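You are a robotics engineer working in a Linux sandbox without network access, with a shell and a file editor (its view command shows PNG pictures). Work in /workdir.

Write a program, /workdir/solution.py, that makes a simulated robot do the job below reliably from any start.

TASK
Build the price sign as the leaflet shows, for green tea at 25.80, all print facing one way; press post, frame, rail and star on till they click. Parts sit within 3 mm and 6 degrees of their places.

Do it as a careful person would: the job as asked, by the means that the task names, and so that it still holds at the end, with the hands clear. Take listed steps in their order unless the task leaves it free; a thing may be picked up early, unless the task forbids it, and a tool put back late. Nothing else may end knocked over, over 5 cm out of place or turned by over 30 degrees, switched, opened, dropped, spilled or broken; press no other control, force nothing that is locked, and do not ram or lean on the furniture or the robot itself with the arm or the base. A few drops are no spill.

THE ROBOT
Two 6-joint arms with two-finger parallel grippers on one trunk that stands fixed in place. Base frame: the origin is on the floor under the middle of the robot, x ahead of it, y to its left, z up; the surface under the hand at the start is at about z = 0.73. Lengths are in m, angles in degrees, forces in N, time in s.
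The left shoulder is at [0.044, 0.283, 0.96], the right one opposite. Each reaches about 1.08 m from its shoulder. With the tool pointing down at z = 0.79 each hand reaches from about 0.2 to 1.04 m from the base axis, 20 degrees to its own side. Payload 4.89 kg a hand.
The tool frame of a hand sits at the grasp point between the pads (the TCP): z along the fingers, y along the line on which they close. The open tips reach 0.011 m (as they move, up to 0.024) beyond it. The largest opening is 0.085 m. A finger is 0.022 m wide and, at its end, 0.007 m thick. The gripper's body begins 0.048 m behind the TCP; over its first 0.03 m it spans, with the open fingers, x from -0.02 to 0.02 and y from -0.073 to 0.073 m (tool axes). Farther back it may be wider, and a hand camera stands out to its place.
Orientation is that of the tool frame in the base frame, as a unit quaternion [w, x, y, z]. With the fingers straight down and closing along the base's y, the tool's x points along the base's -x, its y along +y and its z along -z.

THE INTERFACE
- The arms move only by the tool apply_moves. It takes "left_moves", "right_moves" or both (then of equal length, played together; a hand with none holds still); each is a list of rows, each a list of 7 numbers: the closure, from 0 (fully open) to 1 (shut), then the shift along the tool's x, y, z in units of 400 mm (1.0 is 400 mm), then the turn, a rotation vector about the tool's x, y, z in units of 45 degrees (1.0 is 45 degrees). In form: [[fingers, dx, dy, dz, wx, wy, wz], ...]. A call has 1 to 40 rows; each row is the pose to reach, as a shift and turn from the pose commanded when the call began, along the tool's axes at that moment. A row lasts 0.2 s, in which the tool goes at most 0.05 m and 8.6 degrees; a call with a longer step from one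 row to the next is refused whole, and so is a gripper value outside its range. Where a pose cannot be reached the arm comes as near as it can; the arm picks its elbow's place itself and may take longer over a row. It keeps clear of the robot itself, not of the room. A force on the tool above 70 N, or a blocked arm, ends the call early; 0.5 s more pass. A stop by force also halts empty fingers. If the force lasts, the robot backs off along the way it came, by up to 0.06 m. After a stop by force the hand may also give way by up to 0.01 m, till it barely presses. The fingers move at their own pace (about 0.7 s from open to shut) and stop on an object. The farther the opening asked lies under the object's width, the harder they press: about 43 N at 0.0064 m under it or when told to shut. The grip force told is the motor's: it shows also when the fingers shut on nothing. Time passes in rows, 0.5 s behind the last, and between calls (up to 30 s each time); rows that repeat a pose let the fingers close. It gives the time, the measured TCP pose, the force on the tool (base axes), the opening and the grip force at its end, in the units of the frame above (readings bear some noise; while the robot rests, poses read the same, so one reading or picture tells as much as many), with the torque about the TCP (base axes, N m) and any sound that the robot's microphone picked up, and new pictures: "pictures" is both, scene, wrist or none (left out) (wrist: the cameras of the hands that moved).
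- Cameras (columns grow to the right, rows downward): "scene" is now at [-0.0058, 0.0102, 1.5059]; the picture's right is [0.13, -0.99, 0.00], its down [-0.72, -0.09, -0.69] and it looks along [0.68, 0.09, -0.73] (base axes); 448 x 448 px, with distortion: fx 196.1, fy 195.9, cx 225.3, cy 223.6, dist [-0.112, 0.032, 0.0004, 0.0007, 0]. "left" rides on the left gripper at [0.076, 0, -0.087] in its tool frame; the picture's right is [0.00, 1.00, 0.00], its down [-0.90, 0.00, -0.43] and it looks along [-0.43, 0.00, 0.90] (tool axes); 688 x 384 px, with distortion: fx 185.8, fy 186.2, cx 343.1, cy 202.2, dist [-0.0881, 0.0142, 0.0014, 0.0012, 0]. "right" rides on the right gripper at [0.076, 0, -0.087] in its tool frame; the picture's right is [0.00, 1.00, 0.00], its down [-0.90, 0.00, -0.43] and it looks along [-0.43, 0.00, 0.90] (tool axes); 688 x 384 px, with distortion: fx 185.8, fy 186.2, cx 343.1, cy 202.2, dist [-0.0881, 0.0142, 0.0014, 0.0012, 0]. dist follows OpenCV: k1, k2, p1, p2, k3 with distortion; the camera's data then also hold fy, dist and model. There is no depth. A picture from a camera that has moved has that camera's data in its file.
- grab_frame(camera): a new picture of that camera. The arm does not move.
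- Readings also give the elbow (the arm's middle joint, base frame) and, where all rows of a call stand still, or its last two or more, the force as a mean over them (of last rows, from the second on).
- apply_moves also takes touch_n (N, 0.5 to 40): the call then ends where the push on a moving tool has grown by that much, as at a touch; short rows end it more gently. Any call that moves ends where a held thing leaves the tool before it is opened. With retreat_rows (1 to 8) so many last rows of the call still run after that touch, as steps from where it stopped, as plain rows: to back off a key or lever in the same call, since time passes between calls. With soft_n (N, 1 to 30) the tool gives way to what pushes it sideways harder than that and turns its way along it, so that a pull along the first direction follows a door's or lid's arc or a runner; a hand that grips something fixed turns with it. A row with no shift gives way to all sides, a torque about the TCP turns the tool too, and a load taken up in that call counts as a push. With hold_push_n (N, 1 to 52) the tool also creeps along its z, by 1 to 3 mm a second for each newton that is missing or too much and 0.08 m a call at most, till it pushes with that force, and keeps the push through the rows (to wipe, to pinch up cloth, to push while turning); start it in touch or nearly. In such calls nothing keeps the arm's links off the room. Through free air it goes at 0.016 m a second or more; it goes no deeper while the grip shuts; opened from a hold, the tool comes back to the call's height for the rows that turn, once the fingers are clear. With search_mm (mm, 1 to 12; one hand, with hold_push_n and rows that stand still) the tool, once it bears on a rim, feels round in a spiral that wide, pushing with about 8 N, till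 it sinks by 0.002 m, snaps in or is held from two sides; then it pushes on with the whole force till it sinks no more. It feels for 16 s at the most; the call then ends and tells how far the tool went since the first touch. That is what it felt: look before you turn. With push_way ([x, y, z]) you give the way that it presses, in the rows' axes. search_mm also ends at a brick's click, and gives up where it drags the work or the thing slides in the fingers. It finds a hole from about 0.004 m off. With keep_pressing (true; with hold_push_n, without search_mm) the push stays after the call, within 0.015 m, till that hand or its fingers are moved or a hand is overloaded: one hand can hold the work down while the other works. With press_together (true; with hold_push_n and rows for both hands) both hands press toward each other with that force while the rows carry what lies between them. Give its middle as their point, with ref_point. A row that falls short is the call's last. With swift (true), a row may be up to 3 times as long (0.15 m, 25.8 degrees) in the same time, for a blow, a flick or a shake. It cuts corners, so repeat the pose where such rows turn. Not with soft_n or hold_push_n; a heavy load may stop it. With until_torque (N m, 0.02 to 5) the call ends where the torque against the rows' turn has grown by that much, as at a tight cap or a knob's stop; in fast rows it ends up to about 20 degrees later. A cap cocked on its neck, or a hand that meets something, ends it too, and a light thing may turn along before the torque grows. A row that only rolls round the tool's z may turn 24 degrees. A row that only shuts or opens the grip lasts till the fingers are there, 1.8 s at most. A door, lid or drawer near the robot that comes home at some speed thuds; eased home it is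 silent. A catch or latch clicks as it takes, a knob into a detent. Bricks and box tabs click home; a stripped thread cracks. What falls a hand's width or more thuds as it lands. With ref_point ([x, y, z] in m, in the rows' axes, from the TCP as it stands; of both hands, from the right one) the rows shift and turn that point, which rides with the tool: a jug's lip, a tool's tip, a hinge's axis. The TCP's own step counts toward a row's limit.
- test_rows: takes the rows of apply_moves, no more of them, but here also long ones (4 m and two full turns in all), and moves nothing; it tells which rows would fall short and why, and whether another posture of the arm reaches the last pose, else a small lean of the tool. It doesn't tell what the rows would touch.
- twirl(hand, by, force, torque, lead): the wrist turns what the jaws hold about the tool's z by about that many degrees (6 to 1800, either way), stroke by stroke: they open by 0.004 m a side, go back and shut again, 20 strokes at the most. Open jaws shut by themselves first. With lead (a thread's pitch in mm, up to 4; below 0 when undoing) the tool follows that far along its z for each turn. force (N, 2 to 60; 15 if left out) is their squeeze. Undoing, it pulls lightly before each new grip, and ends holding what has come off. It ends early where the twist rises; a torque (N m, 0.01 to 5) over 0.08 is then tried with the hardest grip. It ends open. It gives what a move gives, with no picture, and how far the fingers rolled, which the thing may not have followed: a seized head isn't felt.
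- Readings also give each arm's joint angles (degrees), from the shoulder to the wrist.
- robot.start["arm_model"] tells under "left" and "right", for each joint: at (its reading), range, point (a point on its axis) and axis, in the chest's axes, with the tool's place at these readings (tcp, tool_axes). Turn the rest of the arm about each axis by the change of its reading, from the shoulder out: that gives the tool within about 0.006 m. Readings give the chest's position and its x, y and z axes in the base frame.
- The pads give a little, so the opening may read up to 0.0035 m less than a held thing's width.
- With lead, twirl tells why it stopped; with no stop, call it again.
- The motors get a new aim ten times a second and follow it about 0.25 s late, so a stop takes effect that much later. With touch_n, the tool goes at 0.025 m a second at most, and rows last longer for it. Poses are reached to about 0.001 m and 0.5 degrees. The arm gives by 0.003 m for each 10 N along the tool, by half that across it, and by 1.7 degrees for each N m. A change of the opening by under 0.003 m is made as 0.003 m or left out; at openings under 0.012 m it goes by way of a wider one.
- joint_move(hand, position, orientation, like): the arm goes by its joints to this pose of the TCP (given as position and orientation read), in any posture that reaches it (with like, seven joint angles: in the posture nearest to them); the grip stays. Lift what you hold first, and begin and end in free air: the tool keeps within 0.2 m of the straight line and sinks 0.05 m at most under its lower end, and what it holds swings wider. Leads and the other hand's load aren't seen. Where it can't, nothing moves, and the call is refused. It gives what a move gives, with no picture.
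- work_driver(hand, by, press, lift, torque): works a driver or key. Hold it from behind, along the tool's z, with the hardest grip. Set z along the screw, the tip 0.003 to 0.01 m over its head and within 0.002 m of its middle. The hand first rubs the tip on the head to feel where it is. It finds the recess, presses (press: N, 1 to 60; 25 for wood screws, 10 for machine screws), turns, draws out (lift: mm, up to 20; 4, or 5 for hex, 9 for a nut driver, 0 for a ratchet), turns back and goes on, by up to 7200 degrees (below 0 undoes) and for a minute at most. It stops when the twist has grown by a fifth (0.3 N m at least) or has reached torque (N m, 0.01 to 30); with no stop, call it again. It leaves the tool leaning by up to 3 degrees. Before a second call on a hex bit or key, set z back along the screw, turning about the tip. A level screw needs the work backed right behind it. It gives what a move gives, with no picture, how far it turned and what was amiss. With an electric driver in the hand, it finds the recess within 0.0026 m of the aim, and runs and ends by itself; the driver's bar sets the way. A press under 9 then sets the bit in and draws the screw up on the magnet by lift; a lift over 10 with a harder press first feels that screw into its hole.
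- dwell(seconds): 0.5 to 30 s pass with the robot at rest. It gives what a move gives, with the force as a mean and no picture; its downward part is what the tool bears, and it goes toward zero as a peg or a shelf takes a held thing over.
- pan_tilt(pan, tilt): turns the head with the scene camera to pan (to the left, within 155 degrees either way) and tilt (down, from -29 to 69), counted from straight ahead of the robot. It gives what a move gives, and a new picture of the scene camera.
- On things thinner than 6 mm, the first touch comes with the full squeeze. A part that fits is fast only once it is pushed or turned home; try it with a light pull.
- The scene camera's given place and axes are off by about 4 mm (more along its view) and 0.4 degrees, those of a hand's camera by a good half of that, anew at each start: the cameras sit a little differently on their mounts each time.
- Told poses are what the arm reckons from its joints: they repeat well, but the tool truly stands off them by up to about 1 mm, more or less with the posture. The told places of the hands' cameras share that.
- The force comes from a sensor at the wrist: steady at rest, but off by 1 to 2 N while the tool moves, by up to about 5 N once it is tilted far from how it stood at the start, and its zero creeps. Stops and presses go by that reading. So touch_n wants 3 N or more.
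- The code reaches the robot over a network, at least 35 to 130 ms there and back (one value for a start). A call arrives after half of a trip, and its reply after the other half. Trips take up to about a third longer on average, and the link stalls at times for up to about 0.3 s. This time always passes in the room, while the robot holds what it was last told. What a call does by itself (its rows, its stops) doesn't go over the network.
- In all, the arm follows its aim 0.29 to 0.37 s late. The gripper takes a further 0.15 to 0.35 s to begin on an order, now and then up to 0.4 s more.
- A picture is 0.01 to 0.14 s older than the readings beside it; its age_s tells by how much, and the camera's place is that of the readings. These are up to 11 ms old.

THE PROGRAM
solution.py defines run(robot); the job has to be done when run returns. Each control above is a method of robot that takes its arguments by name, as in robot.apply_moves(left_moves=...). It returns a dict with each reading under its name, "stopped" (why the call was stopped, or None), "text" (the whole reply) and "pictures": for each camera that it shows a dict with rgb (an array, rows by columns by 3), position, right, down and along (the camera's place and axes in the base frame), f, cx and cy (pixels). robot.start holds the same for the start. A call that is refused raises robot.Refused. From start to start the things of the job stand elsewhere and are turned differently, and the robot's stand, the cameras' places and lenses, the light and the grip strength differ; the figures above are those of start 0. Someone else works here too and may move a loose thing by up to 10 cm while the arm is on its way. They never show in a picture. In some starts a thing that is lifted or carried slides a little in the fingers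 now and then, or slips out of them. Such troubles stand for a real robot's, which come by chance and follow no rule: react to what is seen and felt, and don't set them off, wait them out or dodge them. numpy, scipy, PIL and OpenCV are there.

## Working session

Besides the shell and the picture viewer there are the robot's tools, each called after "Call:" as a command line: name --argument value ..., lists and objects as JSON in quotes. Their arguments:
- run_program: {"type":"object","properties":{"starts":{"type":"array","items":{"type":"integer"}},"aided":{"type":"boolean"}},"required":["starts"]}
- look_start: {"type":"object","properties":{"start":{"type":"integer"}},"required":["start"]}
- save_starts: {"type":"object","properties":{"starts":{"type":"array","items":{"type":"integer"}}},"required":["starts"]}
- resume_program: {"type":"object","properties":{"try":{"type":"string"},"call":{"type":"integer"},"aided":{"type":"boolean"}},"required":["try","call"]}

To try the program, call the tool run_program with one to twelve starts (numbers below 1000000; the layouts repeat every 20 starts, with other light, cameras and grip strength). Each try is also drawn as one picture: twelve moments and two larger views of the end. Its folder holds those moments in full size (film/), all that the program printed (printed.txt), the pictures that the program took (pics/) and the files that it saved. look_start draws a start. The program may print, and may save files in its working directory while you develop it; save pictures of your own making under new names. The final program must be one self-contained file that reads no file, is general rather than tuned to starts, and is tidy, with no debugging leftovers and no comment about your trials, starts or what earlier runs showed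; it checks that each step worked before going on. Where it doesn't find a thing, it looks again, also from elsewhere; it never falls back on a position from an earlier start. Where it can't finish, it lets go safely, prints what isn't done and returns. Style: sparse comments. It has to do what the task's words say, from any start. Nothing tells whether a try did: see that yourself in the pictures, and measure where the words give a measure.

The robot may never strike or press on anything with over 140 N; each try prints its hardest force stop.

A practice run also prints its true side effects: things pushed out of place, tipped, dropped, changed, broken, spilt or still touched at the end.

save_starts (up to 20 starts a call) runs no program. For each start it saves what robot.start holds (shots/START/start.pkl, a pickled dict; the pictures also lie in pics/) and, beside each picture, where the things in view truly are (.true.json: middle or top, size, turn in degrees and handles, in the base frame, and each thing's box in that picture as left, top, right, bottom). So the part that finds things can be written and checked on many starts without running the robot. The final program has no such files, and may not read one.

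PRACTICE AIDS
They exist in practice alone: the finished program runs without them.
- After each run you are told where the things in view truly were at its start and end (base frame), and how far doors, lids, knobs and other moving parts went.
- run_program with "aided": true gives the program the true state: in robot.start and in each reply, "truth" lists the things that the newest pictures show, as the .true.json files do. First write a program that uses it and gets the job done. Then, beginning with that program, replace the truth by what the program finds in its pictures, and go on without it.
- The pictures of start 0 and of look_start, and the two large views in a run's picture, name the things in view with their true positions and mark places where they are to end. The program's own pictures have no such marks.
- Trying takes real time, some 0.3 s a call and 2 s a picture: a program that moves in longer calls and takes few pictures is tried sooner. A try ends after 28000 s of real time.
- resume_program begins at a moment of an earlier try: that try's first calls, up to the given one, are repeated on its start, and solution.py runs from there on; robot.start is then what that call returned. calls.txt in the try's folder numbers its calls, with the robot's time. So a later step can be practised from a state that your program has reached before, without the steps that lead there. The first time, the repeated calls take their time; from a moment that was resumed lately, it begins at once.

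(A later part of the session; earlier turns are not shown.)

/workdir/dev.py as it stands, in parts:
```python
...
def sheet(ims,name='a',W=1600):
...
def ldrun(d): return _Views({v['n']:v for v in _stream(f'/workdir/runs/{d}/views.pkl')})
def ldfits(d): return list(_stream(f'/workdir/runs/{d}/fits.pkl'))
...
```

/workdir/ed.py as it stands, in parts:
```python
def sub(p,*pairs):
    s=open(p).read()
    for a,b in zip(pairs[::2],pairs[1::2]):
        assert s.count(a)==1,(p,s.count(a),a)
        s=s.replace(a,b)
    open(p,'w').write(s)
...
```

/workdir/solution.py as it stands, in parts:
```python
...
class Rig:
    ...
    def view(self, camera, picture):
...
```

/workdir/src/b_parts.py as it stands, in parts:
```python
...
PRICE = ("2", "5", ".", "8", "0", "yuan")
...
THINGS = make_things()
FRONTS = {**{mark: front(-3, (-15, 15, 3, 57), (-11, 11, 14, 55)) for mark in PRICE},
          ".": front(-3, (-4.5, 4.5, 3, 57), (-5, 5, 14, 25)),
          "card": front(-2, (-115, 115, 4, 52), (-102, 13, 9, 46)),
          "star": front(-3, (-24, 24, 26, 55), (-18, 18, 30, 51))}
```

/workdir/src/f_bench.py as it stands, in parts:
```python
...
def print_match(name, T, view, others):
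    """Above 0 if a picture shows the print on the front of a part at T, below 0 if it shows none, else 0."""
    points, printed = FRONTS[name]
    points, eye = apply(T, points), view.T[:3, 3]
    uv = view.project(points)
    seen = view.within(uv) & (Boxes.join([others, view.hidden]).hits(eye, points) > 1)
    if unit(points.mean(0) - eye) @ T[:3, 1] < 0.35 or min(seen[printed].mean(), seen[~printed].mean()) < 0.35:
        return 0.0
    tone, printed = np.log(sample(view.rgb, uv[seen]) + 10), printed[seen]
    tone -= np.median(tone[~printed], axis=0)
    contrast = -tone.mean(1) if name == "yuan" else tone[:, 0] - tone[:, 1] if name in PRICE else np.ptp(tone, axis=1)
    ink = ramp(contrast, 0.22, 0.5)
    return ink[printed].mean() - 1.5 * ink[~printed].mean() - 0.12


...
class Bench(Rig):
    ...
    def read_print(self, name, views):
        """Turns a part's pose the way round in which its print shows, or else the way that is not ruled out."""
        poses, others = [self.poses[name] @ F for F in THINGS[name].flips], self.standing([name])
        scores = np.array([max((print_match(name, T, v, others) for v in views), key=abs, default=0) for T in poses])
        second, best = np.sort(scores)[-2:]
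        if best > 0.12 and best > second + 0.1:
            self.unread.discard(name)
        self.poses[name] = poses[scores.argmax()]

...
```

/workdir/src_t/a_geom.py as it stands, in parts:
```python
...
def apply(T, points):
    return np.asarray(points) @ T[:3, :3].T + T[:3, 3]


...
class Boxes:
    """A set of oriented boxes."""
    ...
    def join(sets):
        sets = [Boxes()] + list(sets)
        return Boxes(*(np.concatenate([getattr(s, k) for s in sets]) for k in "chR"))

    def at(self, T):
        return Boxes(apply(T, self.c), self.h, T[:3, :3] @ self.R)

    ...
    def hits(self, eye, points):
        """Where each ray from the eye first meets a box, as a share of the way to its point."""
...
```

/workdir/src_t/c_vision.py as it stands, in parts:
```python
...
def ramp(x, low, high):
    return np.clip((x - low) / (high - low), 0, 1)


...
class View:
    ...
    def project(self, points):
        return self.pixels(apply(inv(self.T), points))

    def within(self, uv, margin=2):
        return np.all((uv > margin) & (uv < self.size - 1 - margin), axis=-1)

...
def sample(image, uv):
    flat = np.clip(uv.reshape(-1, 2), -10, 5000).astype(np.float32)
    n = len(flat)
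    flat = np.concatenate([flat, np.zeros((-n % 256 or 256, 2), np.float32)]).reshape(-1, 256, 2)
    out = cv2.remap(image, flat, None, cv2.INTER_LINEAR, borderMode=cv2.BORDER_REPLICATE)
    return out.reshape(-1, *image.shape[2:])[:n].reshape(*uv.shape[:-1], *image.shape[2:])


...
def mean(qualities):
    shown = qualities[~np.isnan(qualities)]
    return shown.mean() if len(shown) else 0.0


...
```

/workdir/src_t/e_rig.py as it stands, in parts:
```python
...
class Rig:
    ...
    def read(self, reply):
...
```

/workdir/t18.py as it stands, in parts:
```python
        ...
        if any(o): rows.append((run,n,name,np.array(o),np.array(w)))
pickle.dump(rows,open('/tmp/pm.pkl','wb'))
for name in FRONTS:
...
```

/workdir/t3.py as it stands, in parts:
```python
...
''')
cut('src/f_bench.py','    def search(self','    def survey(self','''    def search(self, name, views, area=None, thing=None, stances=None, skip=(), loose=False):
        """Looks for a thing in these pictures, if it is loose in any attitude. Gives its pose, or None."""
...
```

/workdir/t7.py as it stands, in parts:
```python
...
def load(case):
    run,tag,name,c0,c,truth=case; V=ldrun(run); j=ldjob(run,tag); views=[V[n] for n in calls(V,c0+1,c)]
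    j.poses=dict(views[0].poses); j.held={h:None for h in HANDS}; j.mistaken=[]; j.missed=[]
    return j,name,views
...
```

View /workdir/v/a.png

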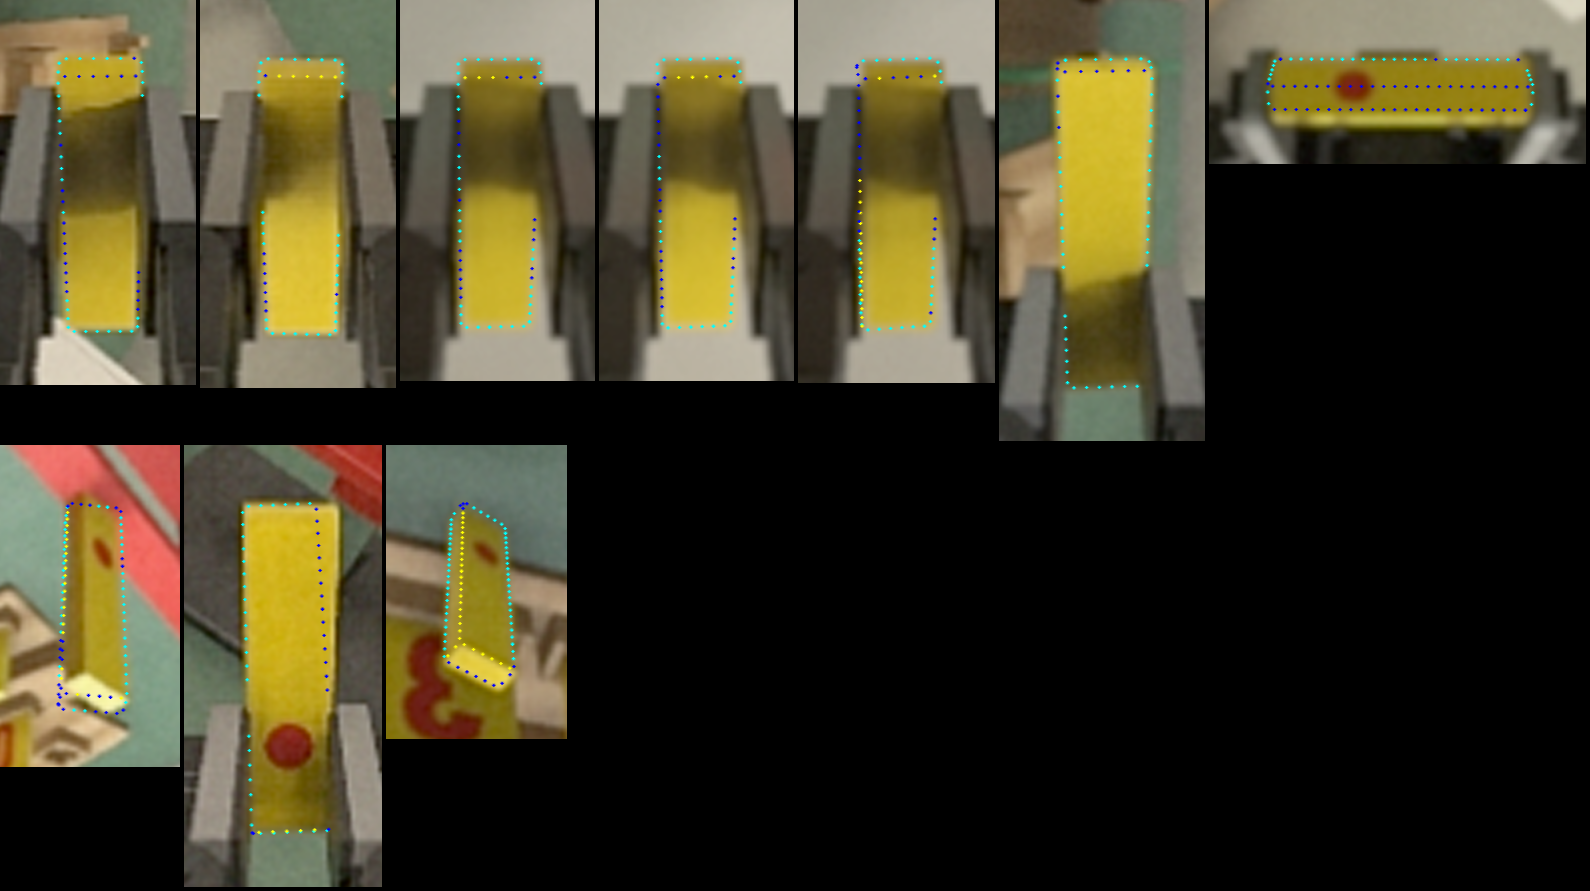

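```bash
cd /workdir && cat > t20.py <<'E'
from dev import *
import pickle
rows=pickle.load(open('/tmp/pm.pkl','rb')); out=[]; cache={}
for run,n,name,o,w in rows:
    if run not in cache: cache={run:(ldrun(run),ldfits(run))}
    V,F=cache[run]; v=V[n]; T=v.T@[i for f in F if len({i[1] for i in f})==1 and len(f)<=3 for i in f if i[0]==n and i[1]==name][-1][3]
    oth=Boxes.join(THINGS[k].solid.at(P) for k,P in v.poses.items() if k!=name and k not in [h[0] for h in v.held.values() if h])
    per=[]
    for Fl,s in zip(THINGS[name].flips,w):
        if s:
            p=apply(T@Fl,FRONTS[name][0]); uv=v.project(p); seen=v.within(uv)&(Boxes.join([oth,v.hidden]).hits(v.T[:3,3],p)>1)
            per.append((sample(v.rgb,uv),seen,s))
    out.append((run,n,name,bool(v.held.get(v.hand) and v.held[v.hand][0]==name),per))
pickle.dump(out,open('/tmp/pm2.pkl','wb'))
ims=[]
for name in ('yuan','card','star'):
    r=sorted([x for x in out if x[2]==name],key=lambda x:max(p[2] for p in x[4]))
    for x in r[::max(1,len(r)//28)]:
        p=max(x[4],key=lambda p:p[2]); im=np.clip(p[0]*np.where(p[1],1.3,0.4)[:,None],0,255).astype(np.uint8).reshape(40,40,3)[::-1]
        im=cv2.resize(im,(110,110)); cv2.putText(im,'%.2f%s'%(p[2],'*'*x[3]),(2,12),0,0.4,(0,0,255),1); ims.append(im)
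sheet(ims)
E
OMP_NUM_THREADS=1 python3 t20.py
```

```text
(no output)
```

View /workdir/v/a.png

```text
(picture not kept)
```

```bash
cd /workdir && cat > t21.py <<'E'
from dev import *
import pickle
rows=pickle.load(open('/tmp/pm2.pkl','rb'))
def score(name,rgb,seen,wt,lo,hi):
    P,printed=FRONTS[name]; x=P[:,0]
    inline=(x>=x[printed].min())&(x<=x[printed].max())
    tone=np.log(rgb[seen]+10); pr=printed[seen]; w=np.where(inline,wt,1)[seen]
    tone=tone-np.median(tone[~pr],axis=0)
    c=-tone.mean(1) if name=='yuan' else tone[:,0]-tone[:,1] if name in PRICE else np.ptp(tone,axis=1)
    ink=ramp(c,lo,hi)
    return ink[pr].mean()-1.5*np.average(ink[~pr],weights=w[~pr])-0.12
for name in ('yuan','2','5','8','0','.'):
  for wt,lo,hi in ((1,.22,.5),(5,.22,.5),(5,.15,.4)):
    r=[[score(name,*p[:2],wt,lo,hi) for p in x[4]] for x in rows if x[2]==name and not x[3] and max(p[2] for p in x[4])>0]
    two=np.array([sorted(s) for s in r if len(s)==2]); one=np.sort([s[0] for s in r if len(s)==1])
    neg=[score(name,*p[:2],wt,lo,hi) for x in rows if x[2]==name and max(p[2] for p in x[4])<0 for p in x[4]]
    print(name,wt,lo,'two: n',len(two),'best',np.percentile(two[:,1],[0,20,50]).round(2) if len(two) else '','second',np.percentile(two[:,0],[50,80,100]).round(2) if len(two) else '','one',one.round(2)[[0,1,2,-1]] if len(one)>2 else one.round(2),'neg max %.2f'%max(neg))
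E
OMP_NUM_THREADS=1 python3 t21.py
```

```text
yuan 1 0.22 two: n 50 best [0.13 0.23 0.27] second [0.15 0.22 0.26] one [] neg max -0.04
yuan 5 0.22 two: n 50 best [0.05 0.19 0.29] second [0.06 0.13 0.19] one [] neg max 0.19
yuan 5 0.15 two: n 50 best [0.08 0.16 0.34] second [-0.01  0.11  0.18] one [] neg max 0.25
2 1 0.22 two: n 31 best [0.33 0.39 0.41] second [0.09 0.1  0.15] one [] neg max -0.12
2 5 0.22 two: n 31 best [0.33 0.39 0.41] second [-0.15 -0.13 -0.11] one [] neg max -0.12
2 5 0.15 two: n 31 best [0.41 0.46 0.47] second [-0.14 -0.12 -0.09] one [] neg max -0.12
5 1 0.22 two: n 57 best [0.35 0.47 0.49] second [0.14 0.16 0.19] one [] neg max -0.12
5 5 0.22 two: n 57 best [0.35 0.47 0.49] second [-0.13 -0.11 -0.07] one [] neg max -0.12
5 5 0.15 two: n 57 best [0.47 0.55 0.56] second [-0.14 -0.11 -0.07] one [] neg max -0.12
8 1 0.22 two: n 31 best [0.51 0.55 0.58] second [0.33 0.34 0.36] one [] neg max -0.12
8 5 0.22 two: n 31 best [0.51 0.55 0.58] second [0.09 0.1  0.13] one [] neg max -0.12
8 5 0.15 two: n 31 best [0.59 0.61 0.65] second [0.1  0.12 0.16] one [] neg max -0.12
0 1 0.22 two: n 34 best [0.47 0.52 0.55] second [0.32 0.33 0.37] one [] neg max -0.12
0 5 0.22 two: n 34 best [0.47 0.52 0.55] second [0.09 0.11 0.18] one [] neg max -0.12
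0 5 0.15 two: n 34 best [0.55 0.58 0.62] second [0.11 0.13 0.17] one [] neg max -0.12
. 1 0.22 two: n 46 best [0.12 0.34 0.4 ] second [-0.32 -0.31 -0.2 ] one [0.37 0.39 0.4  0.4 ] neg max -0.12
. 5 0.22 two: n 46 best [0.12 0.34 0.4 ] second [-0.32 -0.31 -0.2 ] one [0.37 0.39 0.4  0.4 ] neg max -0.12
. 5 0.15 two: n 46 best [0.17 0.46 0.49] second [-0.35 -0.34 -0.23] one [0.46 0.46 0.47 0.47] neg max -0.12
```

```bash
cd /workdir && cat > t22.py <<'E'
exec(open('t21.py').read().split("for name in ('yuan'")[0])
out=[]
for x in rows:
    if x[2]=='yuan' and not x[3]:
        s=[score('yuan',*p[:2],5,.22,.5) for p in x[4]]
        if max(s)>-0.08: out.append((max(s)-min(s),s,x[4][int(np.argmax(s))]))
ims=[]
for m,s,p in sorted(out,key=lambda o:o[0]):
    im=np.clip(p[0]*np.where(p[1],1.3,0.4)[:,None],0,255).astype(np.uint8).reshape(40,40,3)[::-1]
    im=cv2.resize(im,(110,140)); cv2.putText(im,'%.2f %.2f'%(max(s),min(s)),(2,136),0,0.45,(255,0,255),1); ims.append(im)
sheet(ims)
E
OMP_NUM_THREADS=1 python3 t22.py
```

```text
(no output)
```

View /workdir/v/a.png

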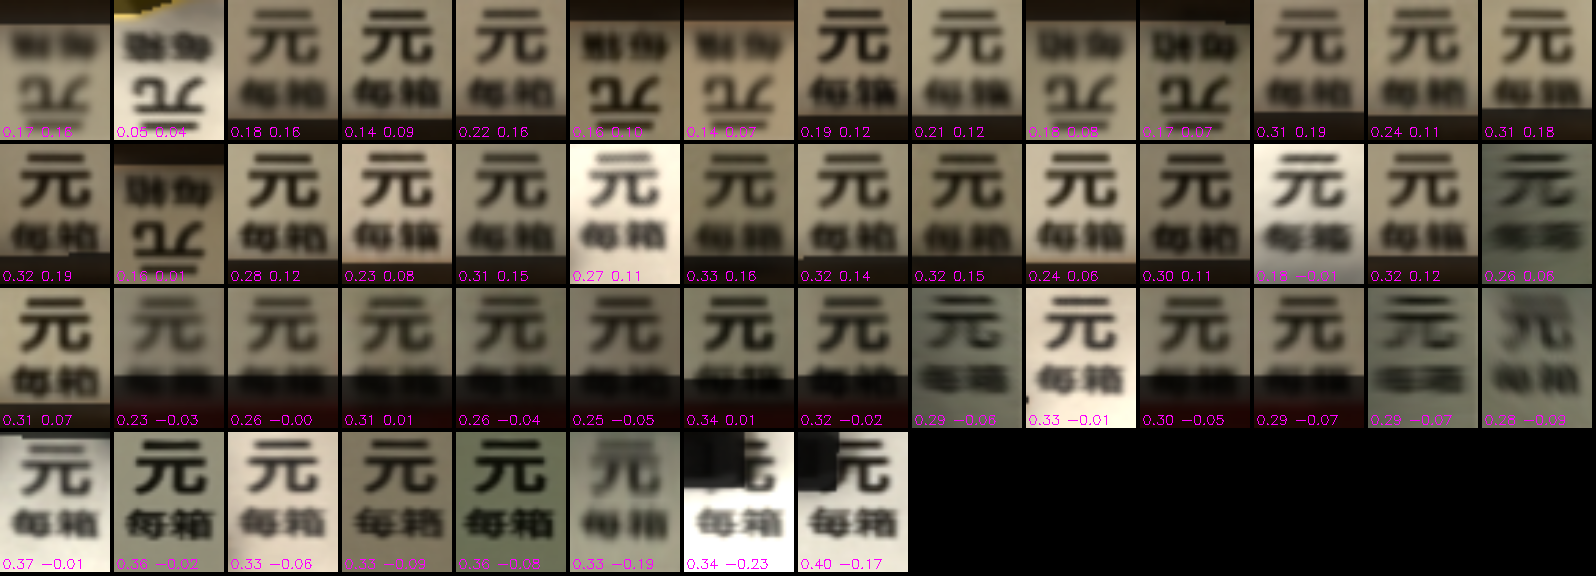

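```bash
cd /workdir && sed -i 's/w=np.where(inline,wt,1)\[seen\]/w=np.where(FRONTS[name][1][::-1],wt,1)[seen]/; s/for name in (.yuan.,.2.,.5.,.8.,.0.,...):/for name in FRONTS:/; s/((1,.22,.5),(5,.22,.5),(5,.15,.4))/((1,.22,.5),(4,.22,.5),(4,.18,.45))/' t21.py && OMP_NUM_THREADS=1 python3 t21.py
```

```text
2 1 0.22 two: n 31 best [0.33 0.39 0.41] second [0.09 0.1  0.15] one [] neg max -0.12
2 4 0.22 two: n 31 best [0.33 0.39 0.41] second [-0.21 -0.18 -0.15] one [] neg max -0.12
2 4 0.18 two: n 31 best [0.37 0.43 0.44] second [-0.21 -0.17 -0.14] one [] neg max -0.12
5 1 0.22 two: n 57 best [0.35 0.47 0.49] second [0.14 0.16 0.19] one [] neg max -0.12
5 4 0.22 two: n 57 best [0.35 0.47 0.49] second [-0.19 -0.16 -0.13] one [] neg max -0.12
5 4 0.18 two: n 57 best [0.41 0.51 0.53] second [-0.19 -0.17 -0.13] one [] neg max -0.12
. 1 0.22 two: n 46 best [0.12 0.34 0.4 ] second [-0.32 -0.31 -0.2 ] one [0.37 0.39 0.4  0.4 ] neg max -0.12
. 4 0.22 two: n 46 best [0.12 0.34 0.4 ] second [-0.58 -0.55 -0.29] one [0.37 0.39 0.4  0.4 ] neg max -0.12
. 4 0.18 two: n 46 best [0.15 0.4  0.45] second [-0.61 -0.58 -0.32] one [0.41 0.42 0.44 0.44] neg max -0.12
8 1 0.22 two: n 31 best [0.51 0.55 0.58] second [0.33 0.34 0.36] one [] neg max -0.12
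8 4 0.22 two: n 31 best [0.51 0.55 0.58] second [0.03 0.05 0.09] one [] neg max -0.12
8 4 0.18 two: n 31 best [0.55 0.59 0.62] second [0.03 0.06 0.1 ] one [] neg max -0.12
0 1 0.22 two: n 34 best [0.47 0.52 0.55] second [0.32 0.33 0.37] one [] neg max -0.12
0 4 0.22 two: n 34 best [0.47 0.52 0.55] second [0.04 0.06 0.16] one [] neg max -0.12
0 4 0.18 two: n 34 best [0.51 0.55 0.59] second [0.05 0.07 0.15] one [] neg max -0.12
yuan 1 0.22 two: n 50 best [0.13 0.23 0.27] second [0.15 0.22 0.26] one [] neg max -0.04
yuan 4 0.22 two: n 50 best [0.09 0.16 0.28] second [0.02 0.1  0.17] one [] neg max 0.11
yuan 4 0.18 two: n 50 best [0.05 0.14 0.29] second [-0.03  0.08  0.16] one [] neg max 0.14
card 1 0.22 two: n 40 best [0.42 0.45 0.48] second [-0.38 -0.31 -0.26] one [] neg max -0.11
card 4 0.22 two: n 40 best [0.25 0.36 0.4 ] second [-0.72 -0.65 -0.37] one [] neg max -0.11
card 4 0.18 two: n 40 best [0.24 0.31 0.36] second [-0.74 -0.65 -0.46] one [] neg max -0.08
star 1 0.22 two: n 0 best  second  one [0.32 0.4  0.46 0.69] neg max -0.12
star 4 0.22 two: n 0 best  second  one [0.32 0.4  0.46 0.69] neg max -0.12
star 4 0.18 two: n 0 best  second  one [0.24 0.32 0.37 0.68] neg max -0.12
```

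```bash
cd /workdir && python3 - <<'E'
from ed import *
sub('src/f_bench.py',
'''    tone, printed = np.log(sample(view.rgb, uv[seen]) + 10), printed[seen]
''','''    tone, printed, if_inverted = np.log(sample(view.rgb, uv[seen]) + 10), printed[seen], printed[::-1][seen]
''',
'''    return ink[printed].mean() - 1.5 * ink[~printed].mean() - 0.12
''','''    return ink[printed].mean() - 1.5 * np.average(ink[~printed], weights=1 + 3 * if_inverted[~printed]) - 0.12
''',
'best > second + 0.1:','best > second + 0.2:')
E
rm -rf src_026; cp -r src src_026; sed -n '/def fetch/,/^class Job/p' src/g_job.py; DROPS='post? frame? 2? 5? . 8? 0? yuan card? rail? star?' SEED=11 ./build.sh; python3 -m py_compile solution.py && echo ok
```

```text
    def fetch(self, name, targets, rise, again):
        """Gets a part into a hand that can bring it to one of the targets."""
        hand = self.holder(name) or self.pick_up(name, targets, rise, again)
        for _ in range(4):
            if name in self.unread:
                self.show_print(hand, again)
            grip = self.held[hand][1]
            if (name not in self.unread and any(close(g.T, grip, 0.02, 20) for g in GRIPS[name])
                    and self.delivers(hand, name, grip, self.width[hand], targets, rise)):
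                return hand
            hand = self.hand_over(hand, targets, rise)
        raise Trouble(f"no good grip on the {name}")


class Job(Handler):
ok
```

Call:
run_program --starts '[61,65,64,66,70,71,72,73]' --aided true

```text
start 61: the program ran to its end; ended at 2918 s after 1197 calls; force stops 0; side effects: sign star on the floor; picture: runs/026_start61/film.png
truly, at the start (base frame, m): sign foot middle [0.51, 0.062, 0.746], turned -66.0 degrees; figure eight tile middle [0.47, -0.094, 0.768], turned -88.0 degrees; point tile middle [0.474, -0.202, 0.768], turned -88.0 degrees; figure two tile middle [0.475, -0.256, 0.768], turned -88.0 degrees; figure zero tile middle [0.527, -0.114, 0.79], turned -88.0 degrees; white currency tile middle [0.529, -0.172, 0.79], turned -88.0 degrees; figure five tile middle [0.532, -0.288, 0.79], turned -88.0 degrees; green tea card middle [0.579, 0.355, 0.766], turned -90.0 degrees; sign post middle [0.618, -0.255, 0.74], turned -17.0 degrees; sign frame middle [0.769, 0.393, 0.803], turned 176.0 degrees; top rail middle [0.467, 0.339, 0.743], turned -96.0 degrees; orange star middle [0.706, -0.179, 0.772], turned -88.0 degrees; figure nine tile middle [0.531, -0.23, 0.79], turned -88.0 degrees; frame rest middle [0.695, 0.355, 0.747], turned -90.0 degrees; figure six tile middle [0.477, -0.31, 0.768], turned -88.0 degrees; tile rack middle [0.502, -0.201, 0.752], turned -88.0 degrees
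truly, at the end (base frame, m): sign foot middle [0.437, 0.102, 0.746], turned -174.0 degrees; figure eight tile middle [0.425, 0.117, 0.856], turned -173.0 degrees; point tile middle [0.455, 0.12, 0.856], turned -173.0 degrees; figure two tile middle [0.529, 0.13, 0.856], turned -173.0 degrees; figure zero tile middle [0.382, 0.112, 0.856], turned -173.0 degrees; white currency tile middle [0.493, -0.121, 0.768], turned -106.0 degrees; figure five tile middle [0.486, 0.124, 0.856], turned -173.0 degrees; green tea card middle [0.439, 0.088, 0.918], turned -173.0 degrees; sign post middle [0.437, 0.102, 0.779], turned 97.0 degrees; sign frame middle [0.437, 0.102, 0.874], turned -173.0 degrees; top rail middle [0.439, 0.088, 0.953], turned -173.0 degrees; figure six tile middle [0.477, -0.31, 0.768], turned -89.0 degrees; peach tea card middle [0.529, 0.355, 0.766], turned -90.0 degrees; figure nine tile middle [0.531, -0.23, 0.79], turned -89.0 degrees; card rack middle [0.554, 0.355, 0.742], turned -90.0 degrees; tile rack middle [0.502, -0.201, 0.752], turned -89.0 degrees
gave up . the grip on the . missed
gave up yuan the yuan is not where it was
gave up star the star is not where it was
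Stopped: the star is not where it was. Not fitted: ., yuan, star.

start 65: the program ran to its end; ended at 1094 s after 579 calls; force stops 0; side effects: none; picture: runs/026_start65/film.png
truly, at the start (base frame, m): sign foot middle [0.778, 0.021, 0.746], turned -20.0 degrees; figure eight tile middle [0.712, -0.157, 0.768], turned -115.0 degrees; point tile middle [0.666, -0.254, 0.768], turned -115.0 degrees; figure two tile middle [0.643, -0.303, 0.768], turned -115.0 degrees; figure zero tile middle [0.754, -0.199, 0.79], turned -115.0 degrees; white currency tile middle [0.729, -0.252, 0.79], turned -115.0 degrees; figure five tile middle [0.68, -0.357, 0.79], turned -115.0 degrees; green tea card middle [0.731, 0.276, 0.766], turned -95.0 degrees; sign post middle [0.923, -0.239, 0.74], turned 86.0 degrees; sign frame middle [0.914, 0.289, 0.809], turned 173.0 degrees; top rail middle [0.617, 0.314, 0.743], turned -94.0 degrees; orange star middle [0.845, -0.25, 0.772], turned -90.0 degrees; figure six tile middle [0.62, -0.352, 0.768], turned -115.0 degrees; peach tea card middle [0.681, 0.28, 0.766], turned -95.0 degrees; figure nine tile middle [0.704, -0.304, 0.79], turned -115.0 degrees; figure three tile middle [0.689, -0.205, 0.768], turned -115.0 degrees
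truly, at the end (base frame, m): sign foot middle [0.46, 0.019, 0.746], turned -180.0 degrees; figure eight tile middle [0.45, 0.035, 0.856], turned -180.0 degrees; point tile middle [0.48, 0.035, 0.856], turned -180.0 degrees; figure two tile middle [0.554, 0.035, 0.856], turned 180.0 degrees; figure zero tile middle [0.406, 0.035, 0.856], turned -180.0 degrees; white currency tile middle [0.365, 0.035, 0.856], turned 180.0 degrees; figure five tile middle [0.511, 0.035, 0.856], turned -180.0 degrees; green tea card middle [0.46, 0.005, 0.918], turned 180.0 degrees; sign post middle [0.46, 0.019, 0.779], turned 0.0 degrees; sign frame middle [0.46, 0.019, 0.874], turned 180.0 degrees; top rail middle [0.46, 0.005, 0.953], turned 180.0 degrees; orange star middle [0.46, 0.005, 0.987], turned -180.0 degrees; figure six tile middle [0.619, -0.351, 0.768], turned -115.0 degrees; figure nine tile middle [0.703, -0.304, 0.79], turned -115.0 degrees; peach tea card middle [0.68, 0.28, 0.766], turned -95.0 degrees

start 64: the program ran to its end; ended at 2509 s after 1067 calls; force stops 0; side effects: none; picture: runs/026_start64/film.png
truly, at the start (base frame, m): sign foot middle [0.661, 0.065, 0.746], turned 83.0 degrees; figure eight tile middle [0.593, -0.104, 0.768], turned -95.0 degrees; point tile middle [0.584, -0.212, 0.768], turned -95.0 degrees; figure two tile middle [0.579, -0.266, 0.768], turned -95.0 degrees; figure zero tile middle [0.647, -0.13, 0.79], turned -95.0 degrees; white currency tile middle [0.642, -0.187, 0.79], turned -95.0 degrees; figure five tile middle [0.632, -0.303, 0.79], turned -95.0 degrees; green tea card middle [0.684, 0.361, 0.766], turned -86.0 degrees; sign post middle [0.727, -0.163, 0.74], turned 120.0 degrees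; sign frame middle [0.869, 0.423, 0.809], turned -8.0 degrees; top rail middle [0.573, 0.366, 0.743], turned -91.0 degrees; orange star middle [0.806, -0.171, 0.772], turned -88.0 degrees; figure nine tile middle [0.637, -0.245, 0.79], turned -95.0 degrees; figure six tile middle [0.575, -0.319, 0.768], turned -95.0 degrees; tile rack middle [0.612, -0.214, 0.752], turned -95.0 degrees; figure three tile middle [0.588, -0.158, 0.768], turned -95.0 degrees
truly, at the end (base frame, m): sign foot middle [0.443, 0.08, 0.746], turned 180.0 degrees; figure eight tile middle [0.432, 0.096, 0.856], turned 180.0 degrees; point tile middle [0.463, 0.096, 0.856], turned 180.0 degrees; figure two tile middle [0.537, 0.096, 0.856], turned 180.0 degrees; figure zero tile middle [0.389, 0.096, 0.856], turned 180.0 degrees; white currency tile middle [0.348, 0.096, 0.856], turned 180.0 degrees; figure five tile middle [0.494, 0.096, 0.856], turned 180.0 degrees; green tea card middle [0.443, 0.066, 0.918], turned -180.0 degrees; sign post middle [0.443, 0.08, 0.779], turned 0.0 degrees; sign frame middle [0.443, 0.08, 0.874], turned 180.0 degrees; top rail middle [0.443, 0.066, 0.953], turned 0.0 degrees; orange star middle [0.443, 0.066, 0.987], turned -180.0 degrees; figure six tile middle [0.574, -0.32, 0.768], turned -94.0 degrees; peach tea card middle [0.647, 0.358, 0.766], turned -87.0 degrees; figure nine tile middle [0.636, -0.245, 0.79], turned -94.0 degrees; figure three tile middle [0.586, -0.158, 0.768], turned -94.0 degrees

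start 66: the program ran to its end; ended at 3086 s after 1164 calls; force stops 4, the hardest at 84 N; side effects: none; picture: runs/026_start66/film.png
truly, at the start (base frame, m): sign foot middle [0.661, 0.144, 0.746], turned 106.0 degrees; figure eight tile middle [0.611, -0.08, 0.768], turned -97.0 degrees; point tile middle [0.598, -0.188, 0.768], turned -97.0 degrees; figure two tile middle [0.591, -0.241, 0.768], turned -97.0 degrees; figure zero tile middle [0.664, -0.108, 0.79], turned -97.0 degrees; white currency tile middle [0.657, -0.166, 0.79], turned -97.0 degrees; figure five tile middle [0.643, -0.281, 0.79], turned -97.0 degrees; green tea card middle [0.645, 0.389, 0.766], turned -86.0 degrees; sign post middle [0.592, 0.0, 0.74], turned -171.0 degrees; sign frame middle [0.742, 0.416, 0.813], turned -96.0 degrees; top rail middle [0.514, 0.314, 0.743], turned 89.0 degrees; orange star middle [0.759, -0.192, 0.772], turned -95.0 degrees; figure nine tile middle [0.65, -0.223, 0.79], turned -97.0 degrees; figure three tile middle [0.604, -0.134, 0.768], turned -97.0 degrees; figure six tile middle [0.585, -0.295, 0.768], turned -97.0 degrees; tile rack middle [0.625, -0.191, 0.752], turned -97.0 degrees
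truly, at the end (base frame, m): sign foot middle [0.276, 0.558, 0.746], turned -111.0 degrees; figure eight tile middle [0.258, 0.554, 0.856], turned -111.0 degrees; figure two tile middle [0.676, 0.652, 0.733], turned -119.0 degrees; figure zero tile middle [0.243, 0.514, 0.856], turned -111.0 degrees; white currency tile middle [0.285, 0.037, 0.733], turned -114.0 degrees; figure five tile middle [0.28, 0.612, 0.856], turned -111.0 degrees; green tea card middle [0.3, 0.595, 0.854], turned -106.0 degrees; sign frame middle [0.276, 0.558, 0.874], turned -111.0 degrees; top rail middle [0.412, 0.611, 0.743], turned -26.0 degrees; orange star middle [0.759, -0.192, 0.772], turned -95.0 degrees; peach tea card middle [0.594, 0.4, 0.766], turned -86.0 degrees; figure six tile middle [0.583, -0.295, 0.768], turned -97.0 degrees; card rack middle [0.62, 0.389, 0.742], turned -86.0 degrees; cup holder middle [0.545, -0.595, 0.745], turned -90.0 degrees; figure nine tile middle [0.648, -0.223, 0.79], turned -97.0 degrees; drip grid middle [0.43, -0.665, 0.739], turned -90.0 degrees
gave up yuan the yuan is lost
gave up card the card is lost
gave up rail the grip on the rail missed
Stopped: the grip on the rail missed. Not fitted: yuan, card, rail, star.

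start 70: the program ran to its end; ended at 1295 s after 620 calls; force stops 0; side effects: none; picture: runs/026_start70/film.png
truly, at the start (base frame, m): sign foot middle [0.662, 0.047, 0.746], turned -68.0 degrees; figure eight tile middle [0.562, -0.135, 0.768], turned -94.0 degrees; point tile middle [0.554, -0.243, 0.768], turned -94.0 degrees; figure two tile middle [0.55, -0.297, 0.768], turned -94.0 degrees; figure zero tile middle [0.616, -0.16, 0.79], turned -94.0 degrees; white currency tile middle [0.612, -0.218, 0.79], turned -94.0 degrees; figure five tile middle [0.603, -0.334, 0.79], turned -94.0 degrees; green tea card middle [0.641, 0.342, 0.766], turned -96.0 degrees; sign post middle [0.712, -0.382, 0.74], turned 161.0 degrees; sign frame middle [0.743, 0.323, 0.813], turned -88.0 degrees; top rail middle [0.519, 0.298, 0.743], turned -94.0 degrees; orange star middle [0.742, -0.278, 0.772], turned -77.0 degrees; figure nine tile middle [0.608, -0.276, 0.79], turned -94.0 degrees; figure three tile middle [0.558, -0.189, 0.768], turned -94.0 degrees; peach tea card middle [0.592, 0.346, 0.766], turned -96.0 degrees; figure six tile middle [0.546, -0.351, 0.768], turned -94.0 degrees
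truly, at the end (base frame, m): sign foot middle [0.45, 0.027, 0.746], turned 180.0 degrees; figure eight tile middle [0.439, 0.043, 0.856], turned 179.0 degrees; point tile middle [0.47, 0.043, 0.856], turned 179.0 degrees; figure two tile middle [0.544, 0.042, 0.856], turned 180.0 degrees; figure zero tile middle [0.396, 0.043, 0.856], turned 179.0 degrees; white currency tile middle [0.355, 0.044, 0.856], turned 179.0 degrees; figure five tile middle [0.501, 0.042, 0.856], turned 179.0 degrees; green tea card middle [0.45, 0.013, 0.918], turned 179.0 degrees; sign post middle [0.45, 0.027, 0.779], turned 179.0 degrees; sign frame middle [0.45, 0.027, 0.874], turned 179.0 degrees; top rail middle [0.45, 0.013, 0.953], turned 179.0 degrees; orange star middle [0.45, 0.013, 0.987], turned 180.0 degrees; figure six tile middle [0.538, -0.35, 0.768], turned -96.0 degrees; peach tea card middle [0.592, 0.347, 0.766], turned -96.0 degrees; figure nine tile middle [0.602, -0.277, 0.79], turned -96.0 degrees; figure three tile middle [0.555, -0.189, 0.768], turned -96.0 degrees

start 71: the program ran to its end; ended at 1786 s after 805 calls; force stops 0; side effects: none; picture: runs/026_start71/film.png
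truly, at the start (base frame, m): sign foot middle [0.552, 0.017, 0.746], turned 148.0 degrees; figure eight tile middle [0.613, -0.163, 0.768], turned -89.0 degrees; point tile middle [0.616, -0.271, 0.768], turned -89.0 degrees; figure two tile middle [0.617, -0.325, 0.768], turned -89.0 degrees; figure zero tile middle [0.67, -0.182, 0.79], turned -89.0 degrees; white currency tile middle [0.671, -0.24, 0.79], turned -89.0 degrees; figure five tile middle [0.674, -0.356, 0.79], turned -89.0 degrees; green tea card middle [0.633, 0.303, 0.766], turned -95.0 degrees; sign post middle [0.813, -0.275, 0.74], turned -65.0 degrees; sign frame middle [0.723, 0.309, 0.813], turned -88.0 degrees; top rail middle [0.524, 0.294, 0.743], turned -86.0 degrees; orange star middle [0.745, -0.25, 0.772], turned -90.0 degrees; figure nine tile middle [0.673, -0.298, 0.79], turned -89.0 degrees; figure six tile middle [0.619, -0.379, 0.768], turned -89.0 degrees; figure three tile middle [0.614, -0.217, 0.768], turned -89.0 degrees; peach tea card middle [0.583, 0.307, 0.766], turned -95.0 degrees
truly, at the end (base frame, m): sign foot middle [0.442, 0.01, 0.746], turned -180.0 degrees; figure eight tile middle [0.431, 0.026, 0.856], turned -179.0 degrees; point tile middle [0.462, 0.026, 0.856], turned -179.0 degrees; figure two tile middle [0.535, 0.026, 0.856], turned -180.0 degrees; figure zero tile middle [0.388, 0.026, 0.856], turned -179.0 degrees; white currency tile middle [0.346, 0.025, 0.856], turned -180.0 degrees; figure five tile middle [0.493, 0.026, 0.856], turned -179.0 degrees; green tea card middle [0.442, -0.004, 0.918], turned -180.0 degrees; sign post middle [0.442, 0.01, 0.779], turned 91.0 degrees; sign frame middle [0.442, 0.01, 0.874], turned -180.0 degrees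; top rail middle [0.442, -0.004, 0.953], turned 0.0 degrees; orange star middle [0.442, -0.004, 0.987], turned -180.0 degrees; peach tea card middle [0.582, 0.307, 0.766], turned -94.0 degrees; figure six tile middle [0.616, -0.379, 0.768], turned -89.0 degrees; figure nine tile middle [0.671, -0.298, 0.79], turned -89.0 degrees; card rack middle [0.607, 0.305, 0.742], turned -94.0 degrees

start 72: the program ran to its end; ended at 1931 s after 837 calls; force stops 0; side effects: none; picture: runs/026_start72/film.png
truly, at the start (base frame, m): sign foot middle [0.657, -0.044, 0.746], turned 100.0 degrees; figure eight tile middle [0.534, -0.218, 0.768], turned -84.0 degrees; point tile middle [0.545, -0.325, 0.768], turned -84.0 degrees; figure two tile middle [0.55, -0.379, 0.768], turned -84.0 degrees; figure zero tile middle [0.592, -0.233, 0.79], turned -84.0 degrees; white currency tile middle [0.598, -0.291, 0.79], turned -84.0 degrees; figure five tile middle [0.609, -0.406, 0.79], turned -84.0 degrees; green tea card middle [0.582, 0.295, 0.766], turned -90.0 degrees; sign post middle [0.543, 0.059, 0.74], turned 109.0 degrees; sign frame middle [0.764, 0.303, 0.803], turned 9.0 degrees; top rail middle [0.473, 0.178, 0.743], turned -85.0 degrees; orange star middle [0.695, -0.309, 0.772], turned -93.0 degrees; frame rest middle [0.695, 0.255, 0.747], turned -90.0 degrees; figure nine tile middle [0.603, -0.349, 0.79], turned -84.0 degrees; peach tea card middle [0.532, 0.295, 0.766], turned -90.0 degrees; figure six tile middle [0.555, -0.433, 0.768], turned -84.0 degrees
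truly, at the end (base frame, m): sign foot middle [0.38, -0.07, 0.746], turned 180.0 degrees; figure eight tile middle [0.369, -0.054, 0.856], turned -180.0 degrees; point tile middle [0.4, -0.054, 0.856], turned -180.0 degrees; figure two tile middle [0.474, -0.054, 0.856], turned -179.0 degrees; figure zero tile middle [0.326, -0.055, 0.856], turned -180.0 degrees; white currency tile middle [0.426, -0.072, 0.844], turned -38.0 degrees; figure five tile middle [0.431, -0.054, 0.856], turned -179.0 degrees; green tea card middle [0.381, -0.085, 0.918], turned -180.0 degrees; sign post middle [0.38, -0.07, 0.779], turned -90.0 degrees; sign frame middle [0.38, -0.07, 0.874], turned -180.0 degrees; top rail middle [0.381, -0.084, 0.953], turned 0.0 degrees; orange star middle [0.381, -0.084, 0.987], turned -180.0 degrees; figure six tile middle [0.555, -0.433, 0.768], turned -84.0 degrees; figure nine tile middle [0.603, -0.349, 0.79], turned -84.0 degrees; peach tea card middle [0.532, 0.295, 0.766], turned -89.0 degrees; figure three tile middle [0.539, -0.272, 0.768], turned -84.0 degrees
gave up yuan the yuan is lost
In doubt: the print of the yuan was not seen on the sign's front.

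start 73: the program ran to its end; ended at 2359 s after 931 calls; force stops 0; side effects: none; picture: runs/026_start73/film.png
truly, at the start (base frame, m): sign foot middle [0.779, 0.028, 0.746], turned -179.0 degrees; figure eight tile middle [0.638, -0.184, 0.768], turned -76.0 degrees; point tile middle [0.664, -0.289, 0.768], turned -76.0 degrees; figure two tile middle [0.677, -0.341, 0.768], turned -76.0 degrees; figure zero tile middle [0.697, -0.191, 0.79], turned -76.0 degrees; white currency tile middle [0.711, -0.247, 0.79], turned -76.0 degrees; figure five tile middle [0.739, -0.36, 0.79], turned -76.0 degrees; green tea card middle [0.743, 0.281, 0.766], turned -85.0 degrees; sign post middle [0.628, -0.05, 0.74], turned 70.0 degrees; sign frame middle [0.848, 0.29, 0.813], turned -98.0 degrees; top rail middle [0.625, 0.248, 0.743], turned -84.0 degrees; orange star middle [0.839, -0.335, 0.772], turned -89.0 degrees; figure six tile middle [0.69, -0.394, 0.768], turned -76.0 degrees; figure nine tile middle [0.725, -0.303, 0.79], turned -76.0 degrees; tile rack middle [0.691, -0.282, 0.752], turned -76.0 degrees; figure three tile middle [0.651, -0.236, 0.768], turned -76.0 degrees
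truly, at the end (base frame, m): sign foot middle [0.455, 0.06, 0.746], turned 180.0 degrees; figure eight tile middle [0.444, 0.076, 0.856], turned 180.0 degrees; point tile middle [0.475, 0.076, 0.856], turned 180.0 degrees; figure two tile middle [0.548, 0.076, 0.856], turned 180.0 degrees; figure zero tile middle [0.4, 0.076, 0.856], turned 180.0 degrees; white currency tile middle [0.412, 0.038, 0.744], turned -160.0 degrees; figure five tile middle [0.505, 0.076, 0.856], turned 180.0 degrees; green tea card middle [0.454, 0.047, 0.918], turned 180.0 degrees; sign post middle [0.455, 0.06, 0.779], turned 0.0 degrees; sign frame middle [0.455, 0.06, 0.874], turned 180.0 degrees; top rail middle [0.455, 0.046, 0.953], turned 0.0 degrees; orange star middle [0.455, 0.046, 0.988], turned -180.0 degrees; figure six tile middle [0.69, -0.394, 0.768], turned -76.0 degrees; figure three tile middle [0.651, -0.237, 0.768], turned -76.0 degrees; figure nine tile middle [0.725, -0.303, 0.79], turned -76.0 degrees; peach tea card middle [0.7, 0.277, 0.766], turned -81.0 degrees
gave up yuan the grip on the yuan missed
gave up star the star is lost
Stopped: the star is lost. Not fitted: yuan, star.
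```

```bash
cd /workdir; cat sm.sh; bash sm.sh 026 2>&1 | cut -c1-200 | head -70
```

```text
#!/bin/bash
# sm.sh runprefix : one-line-per-event summary of the recoveries
for d in /workdir/runs/$1*; do echo "## $(basename $d)"; grep -E "DELIBERATE|left the tool|GAVE|TROUBLE in (mount_part|set_foot|sort_tiles|find_again|find_sign|put_away|pinch)|handed|put away|pressed on|Traceback|Error|REFUSED|^\[[0-9]+\] search [^ ]+ off" $d/log.txt | grep -v "has left the" | sed -E 's/DELIBERATE DROP ([^ ]+).*/DROP \1/; s/ +reply.*left the tool.*/ SLIP/; s/TROUBLE in [a-z_]+ //; s/handed over to.*/ho/; s/ off goal.*//' | cut -c1-110 | tr '\n' ';' | cut -c1-${2:-1500}; echo; done
## 026_start61
[27] the grip on the foot missed [(0.0512, 0.0852), (0.0, 0.0852), (0.0503, 0.0852)];[27] the grip on the foot missed;[90] DROP post;[140] ho;[153] ho;[218] DROP .;[239] the . is not where it was;[261

## 026_start64
[66] the grip on the post missed [(0.0851, 0.04), (0.0851, 0.0), (0.0851, 0.04)];[66] the grip on the post missed;[113] pressed on top post True;[125] DROP frame;[162] ho;[195] DROP .;[216] the . is n

## 026_start65
[88] pressed on top post True;[98] SLIP;[149] DROP .;[178] SLIP;[203] the grip on the . missed [(0.085, 0.08), (0.085, 0.0), (0.085, 0.08)];[203] the grip on the . missed;[239] ho;[252] ho;[280] DROP 

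## 026_start66
[66] DROP post;[96] SLIP;[177] DROP .;[217] ho;[244] SLIP;[280] ho;[305] SLIP;[382] DROP 0;[432] ho;[453] ho;[481] DROP yuan;[519] the yuan is lost;[519] the yuan is lost;[552] the yuan is lost;[552] 

## 026_start70
[93] DROP frame;[132] ho;[164] DROP .;[185] the . is not where it was;[202] the . is not where it was;[241] ho;[254] ho;[385] DROP yuan;[423] the yuan is lost;[423] the yuan is lost;[457] the yuan is 

## 026_start71
[66] DROP post;[103] ho;[104] SLIP;[156] DROP frame;[195] ho;[226] DROP .;[253] the grip on the . missed [(0.085, 0.08), (0.085, 0.0), (0.085, 0.08)];[253] the grip on the . missed;[297] ho;[310] ho;[

## 026_start72
[22] the foot is not where it was;[87] DROP post;[170] DROP .;[214] ho;[228] ho;[310] DROP 8;[353] ho;[414] DROP yuan;[454] the yuan is not where it was;[486] the yuan is lost;[486] the yuan is lost;[

## 026_start73
[93] DROP frame;[143] ho;[174] DROP .;[229] DROP 2;[280] DROP 5;[324] ho;[402] DROP yuan;[430] the grip on the yuan missed [(0.0853, 0.0552), (0.0853, 0.0), (0.0853, 0.0552)];[430] the grip on the yua
```

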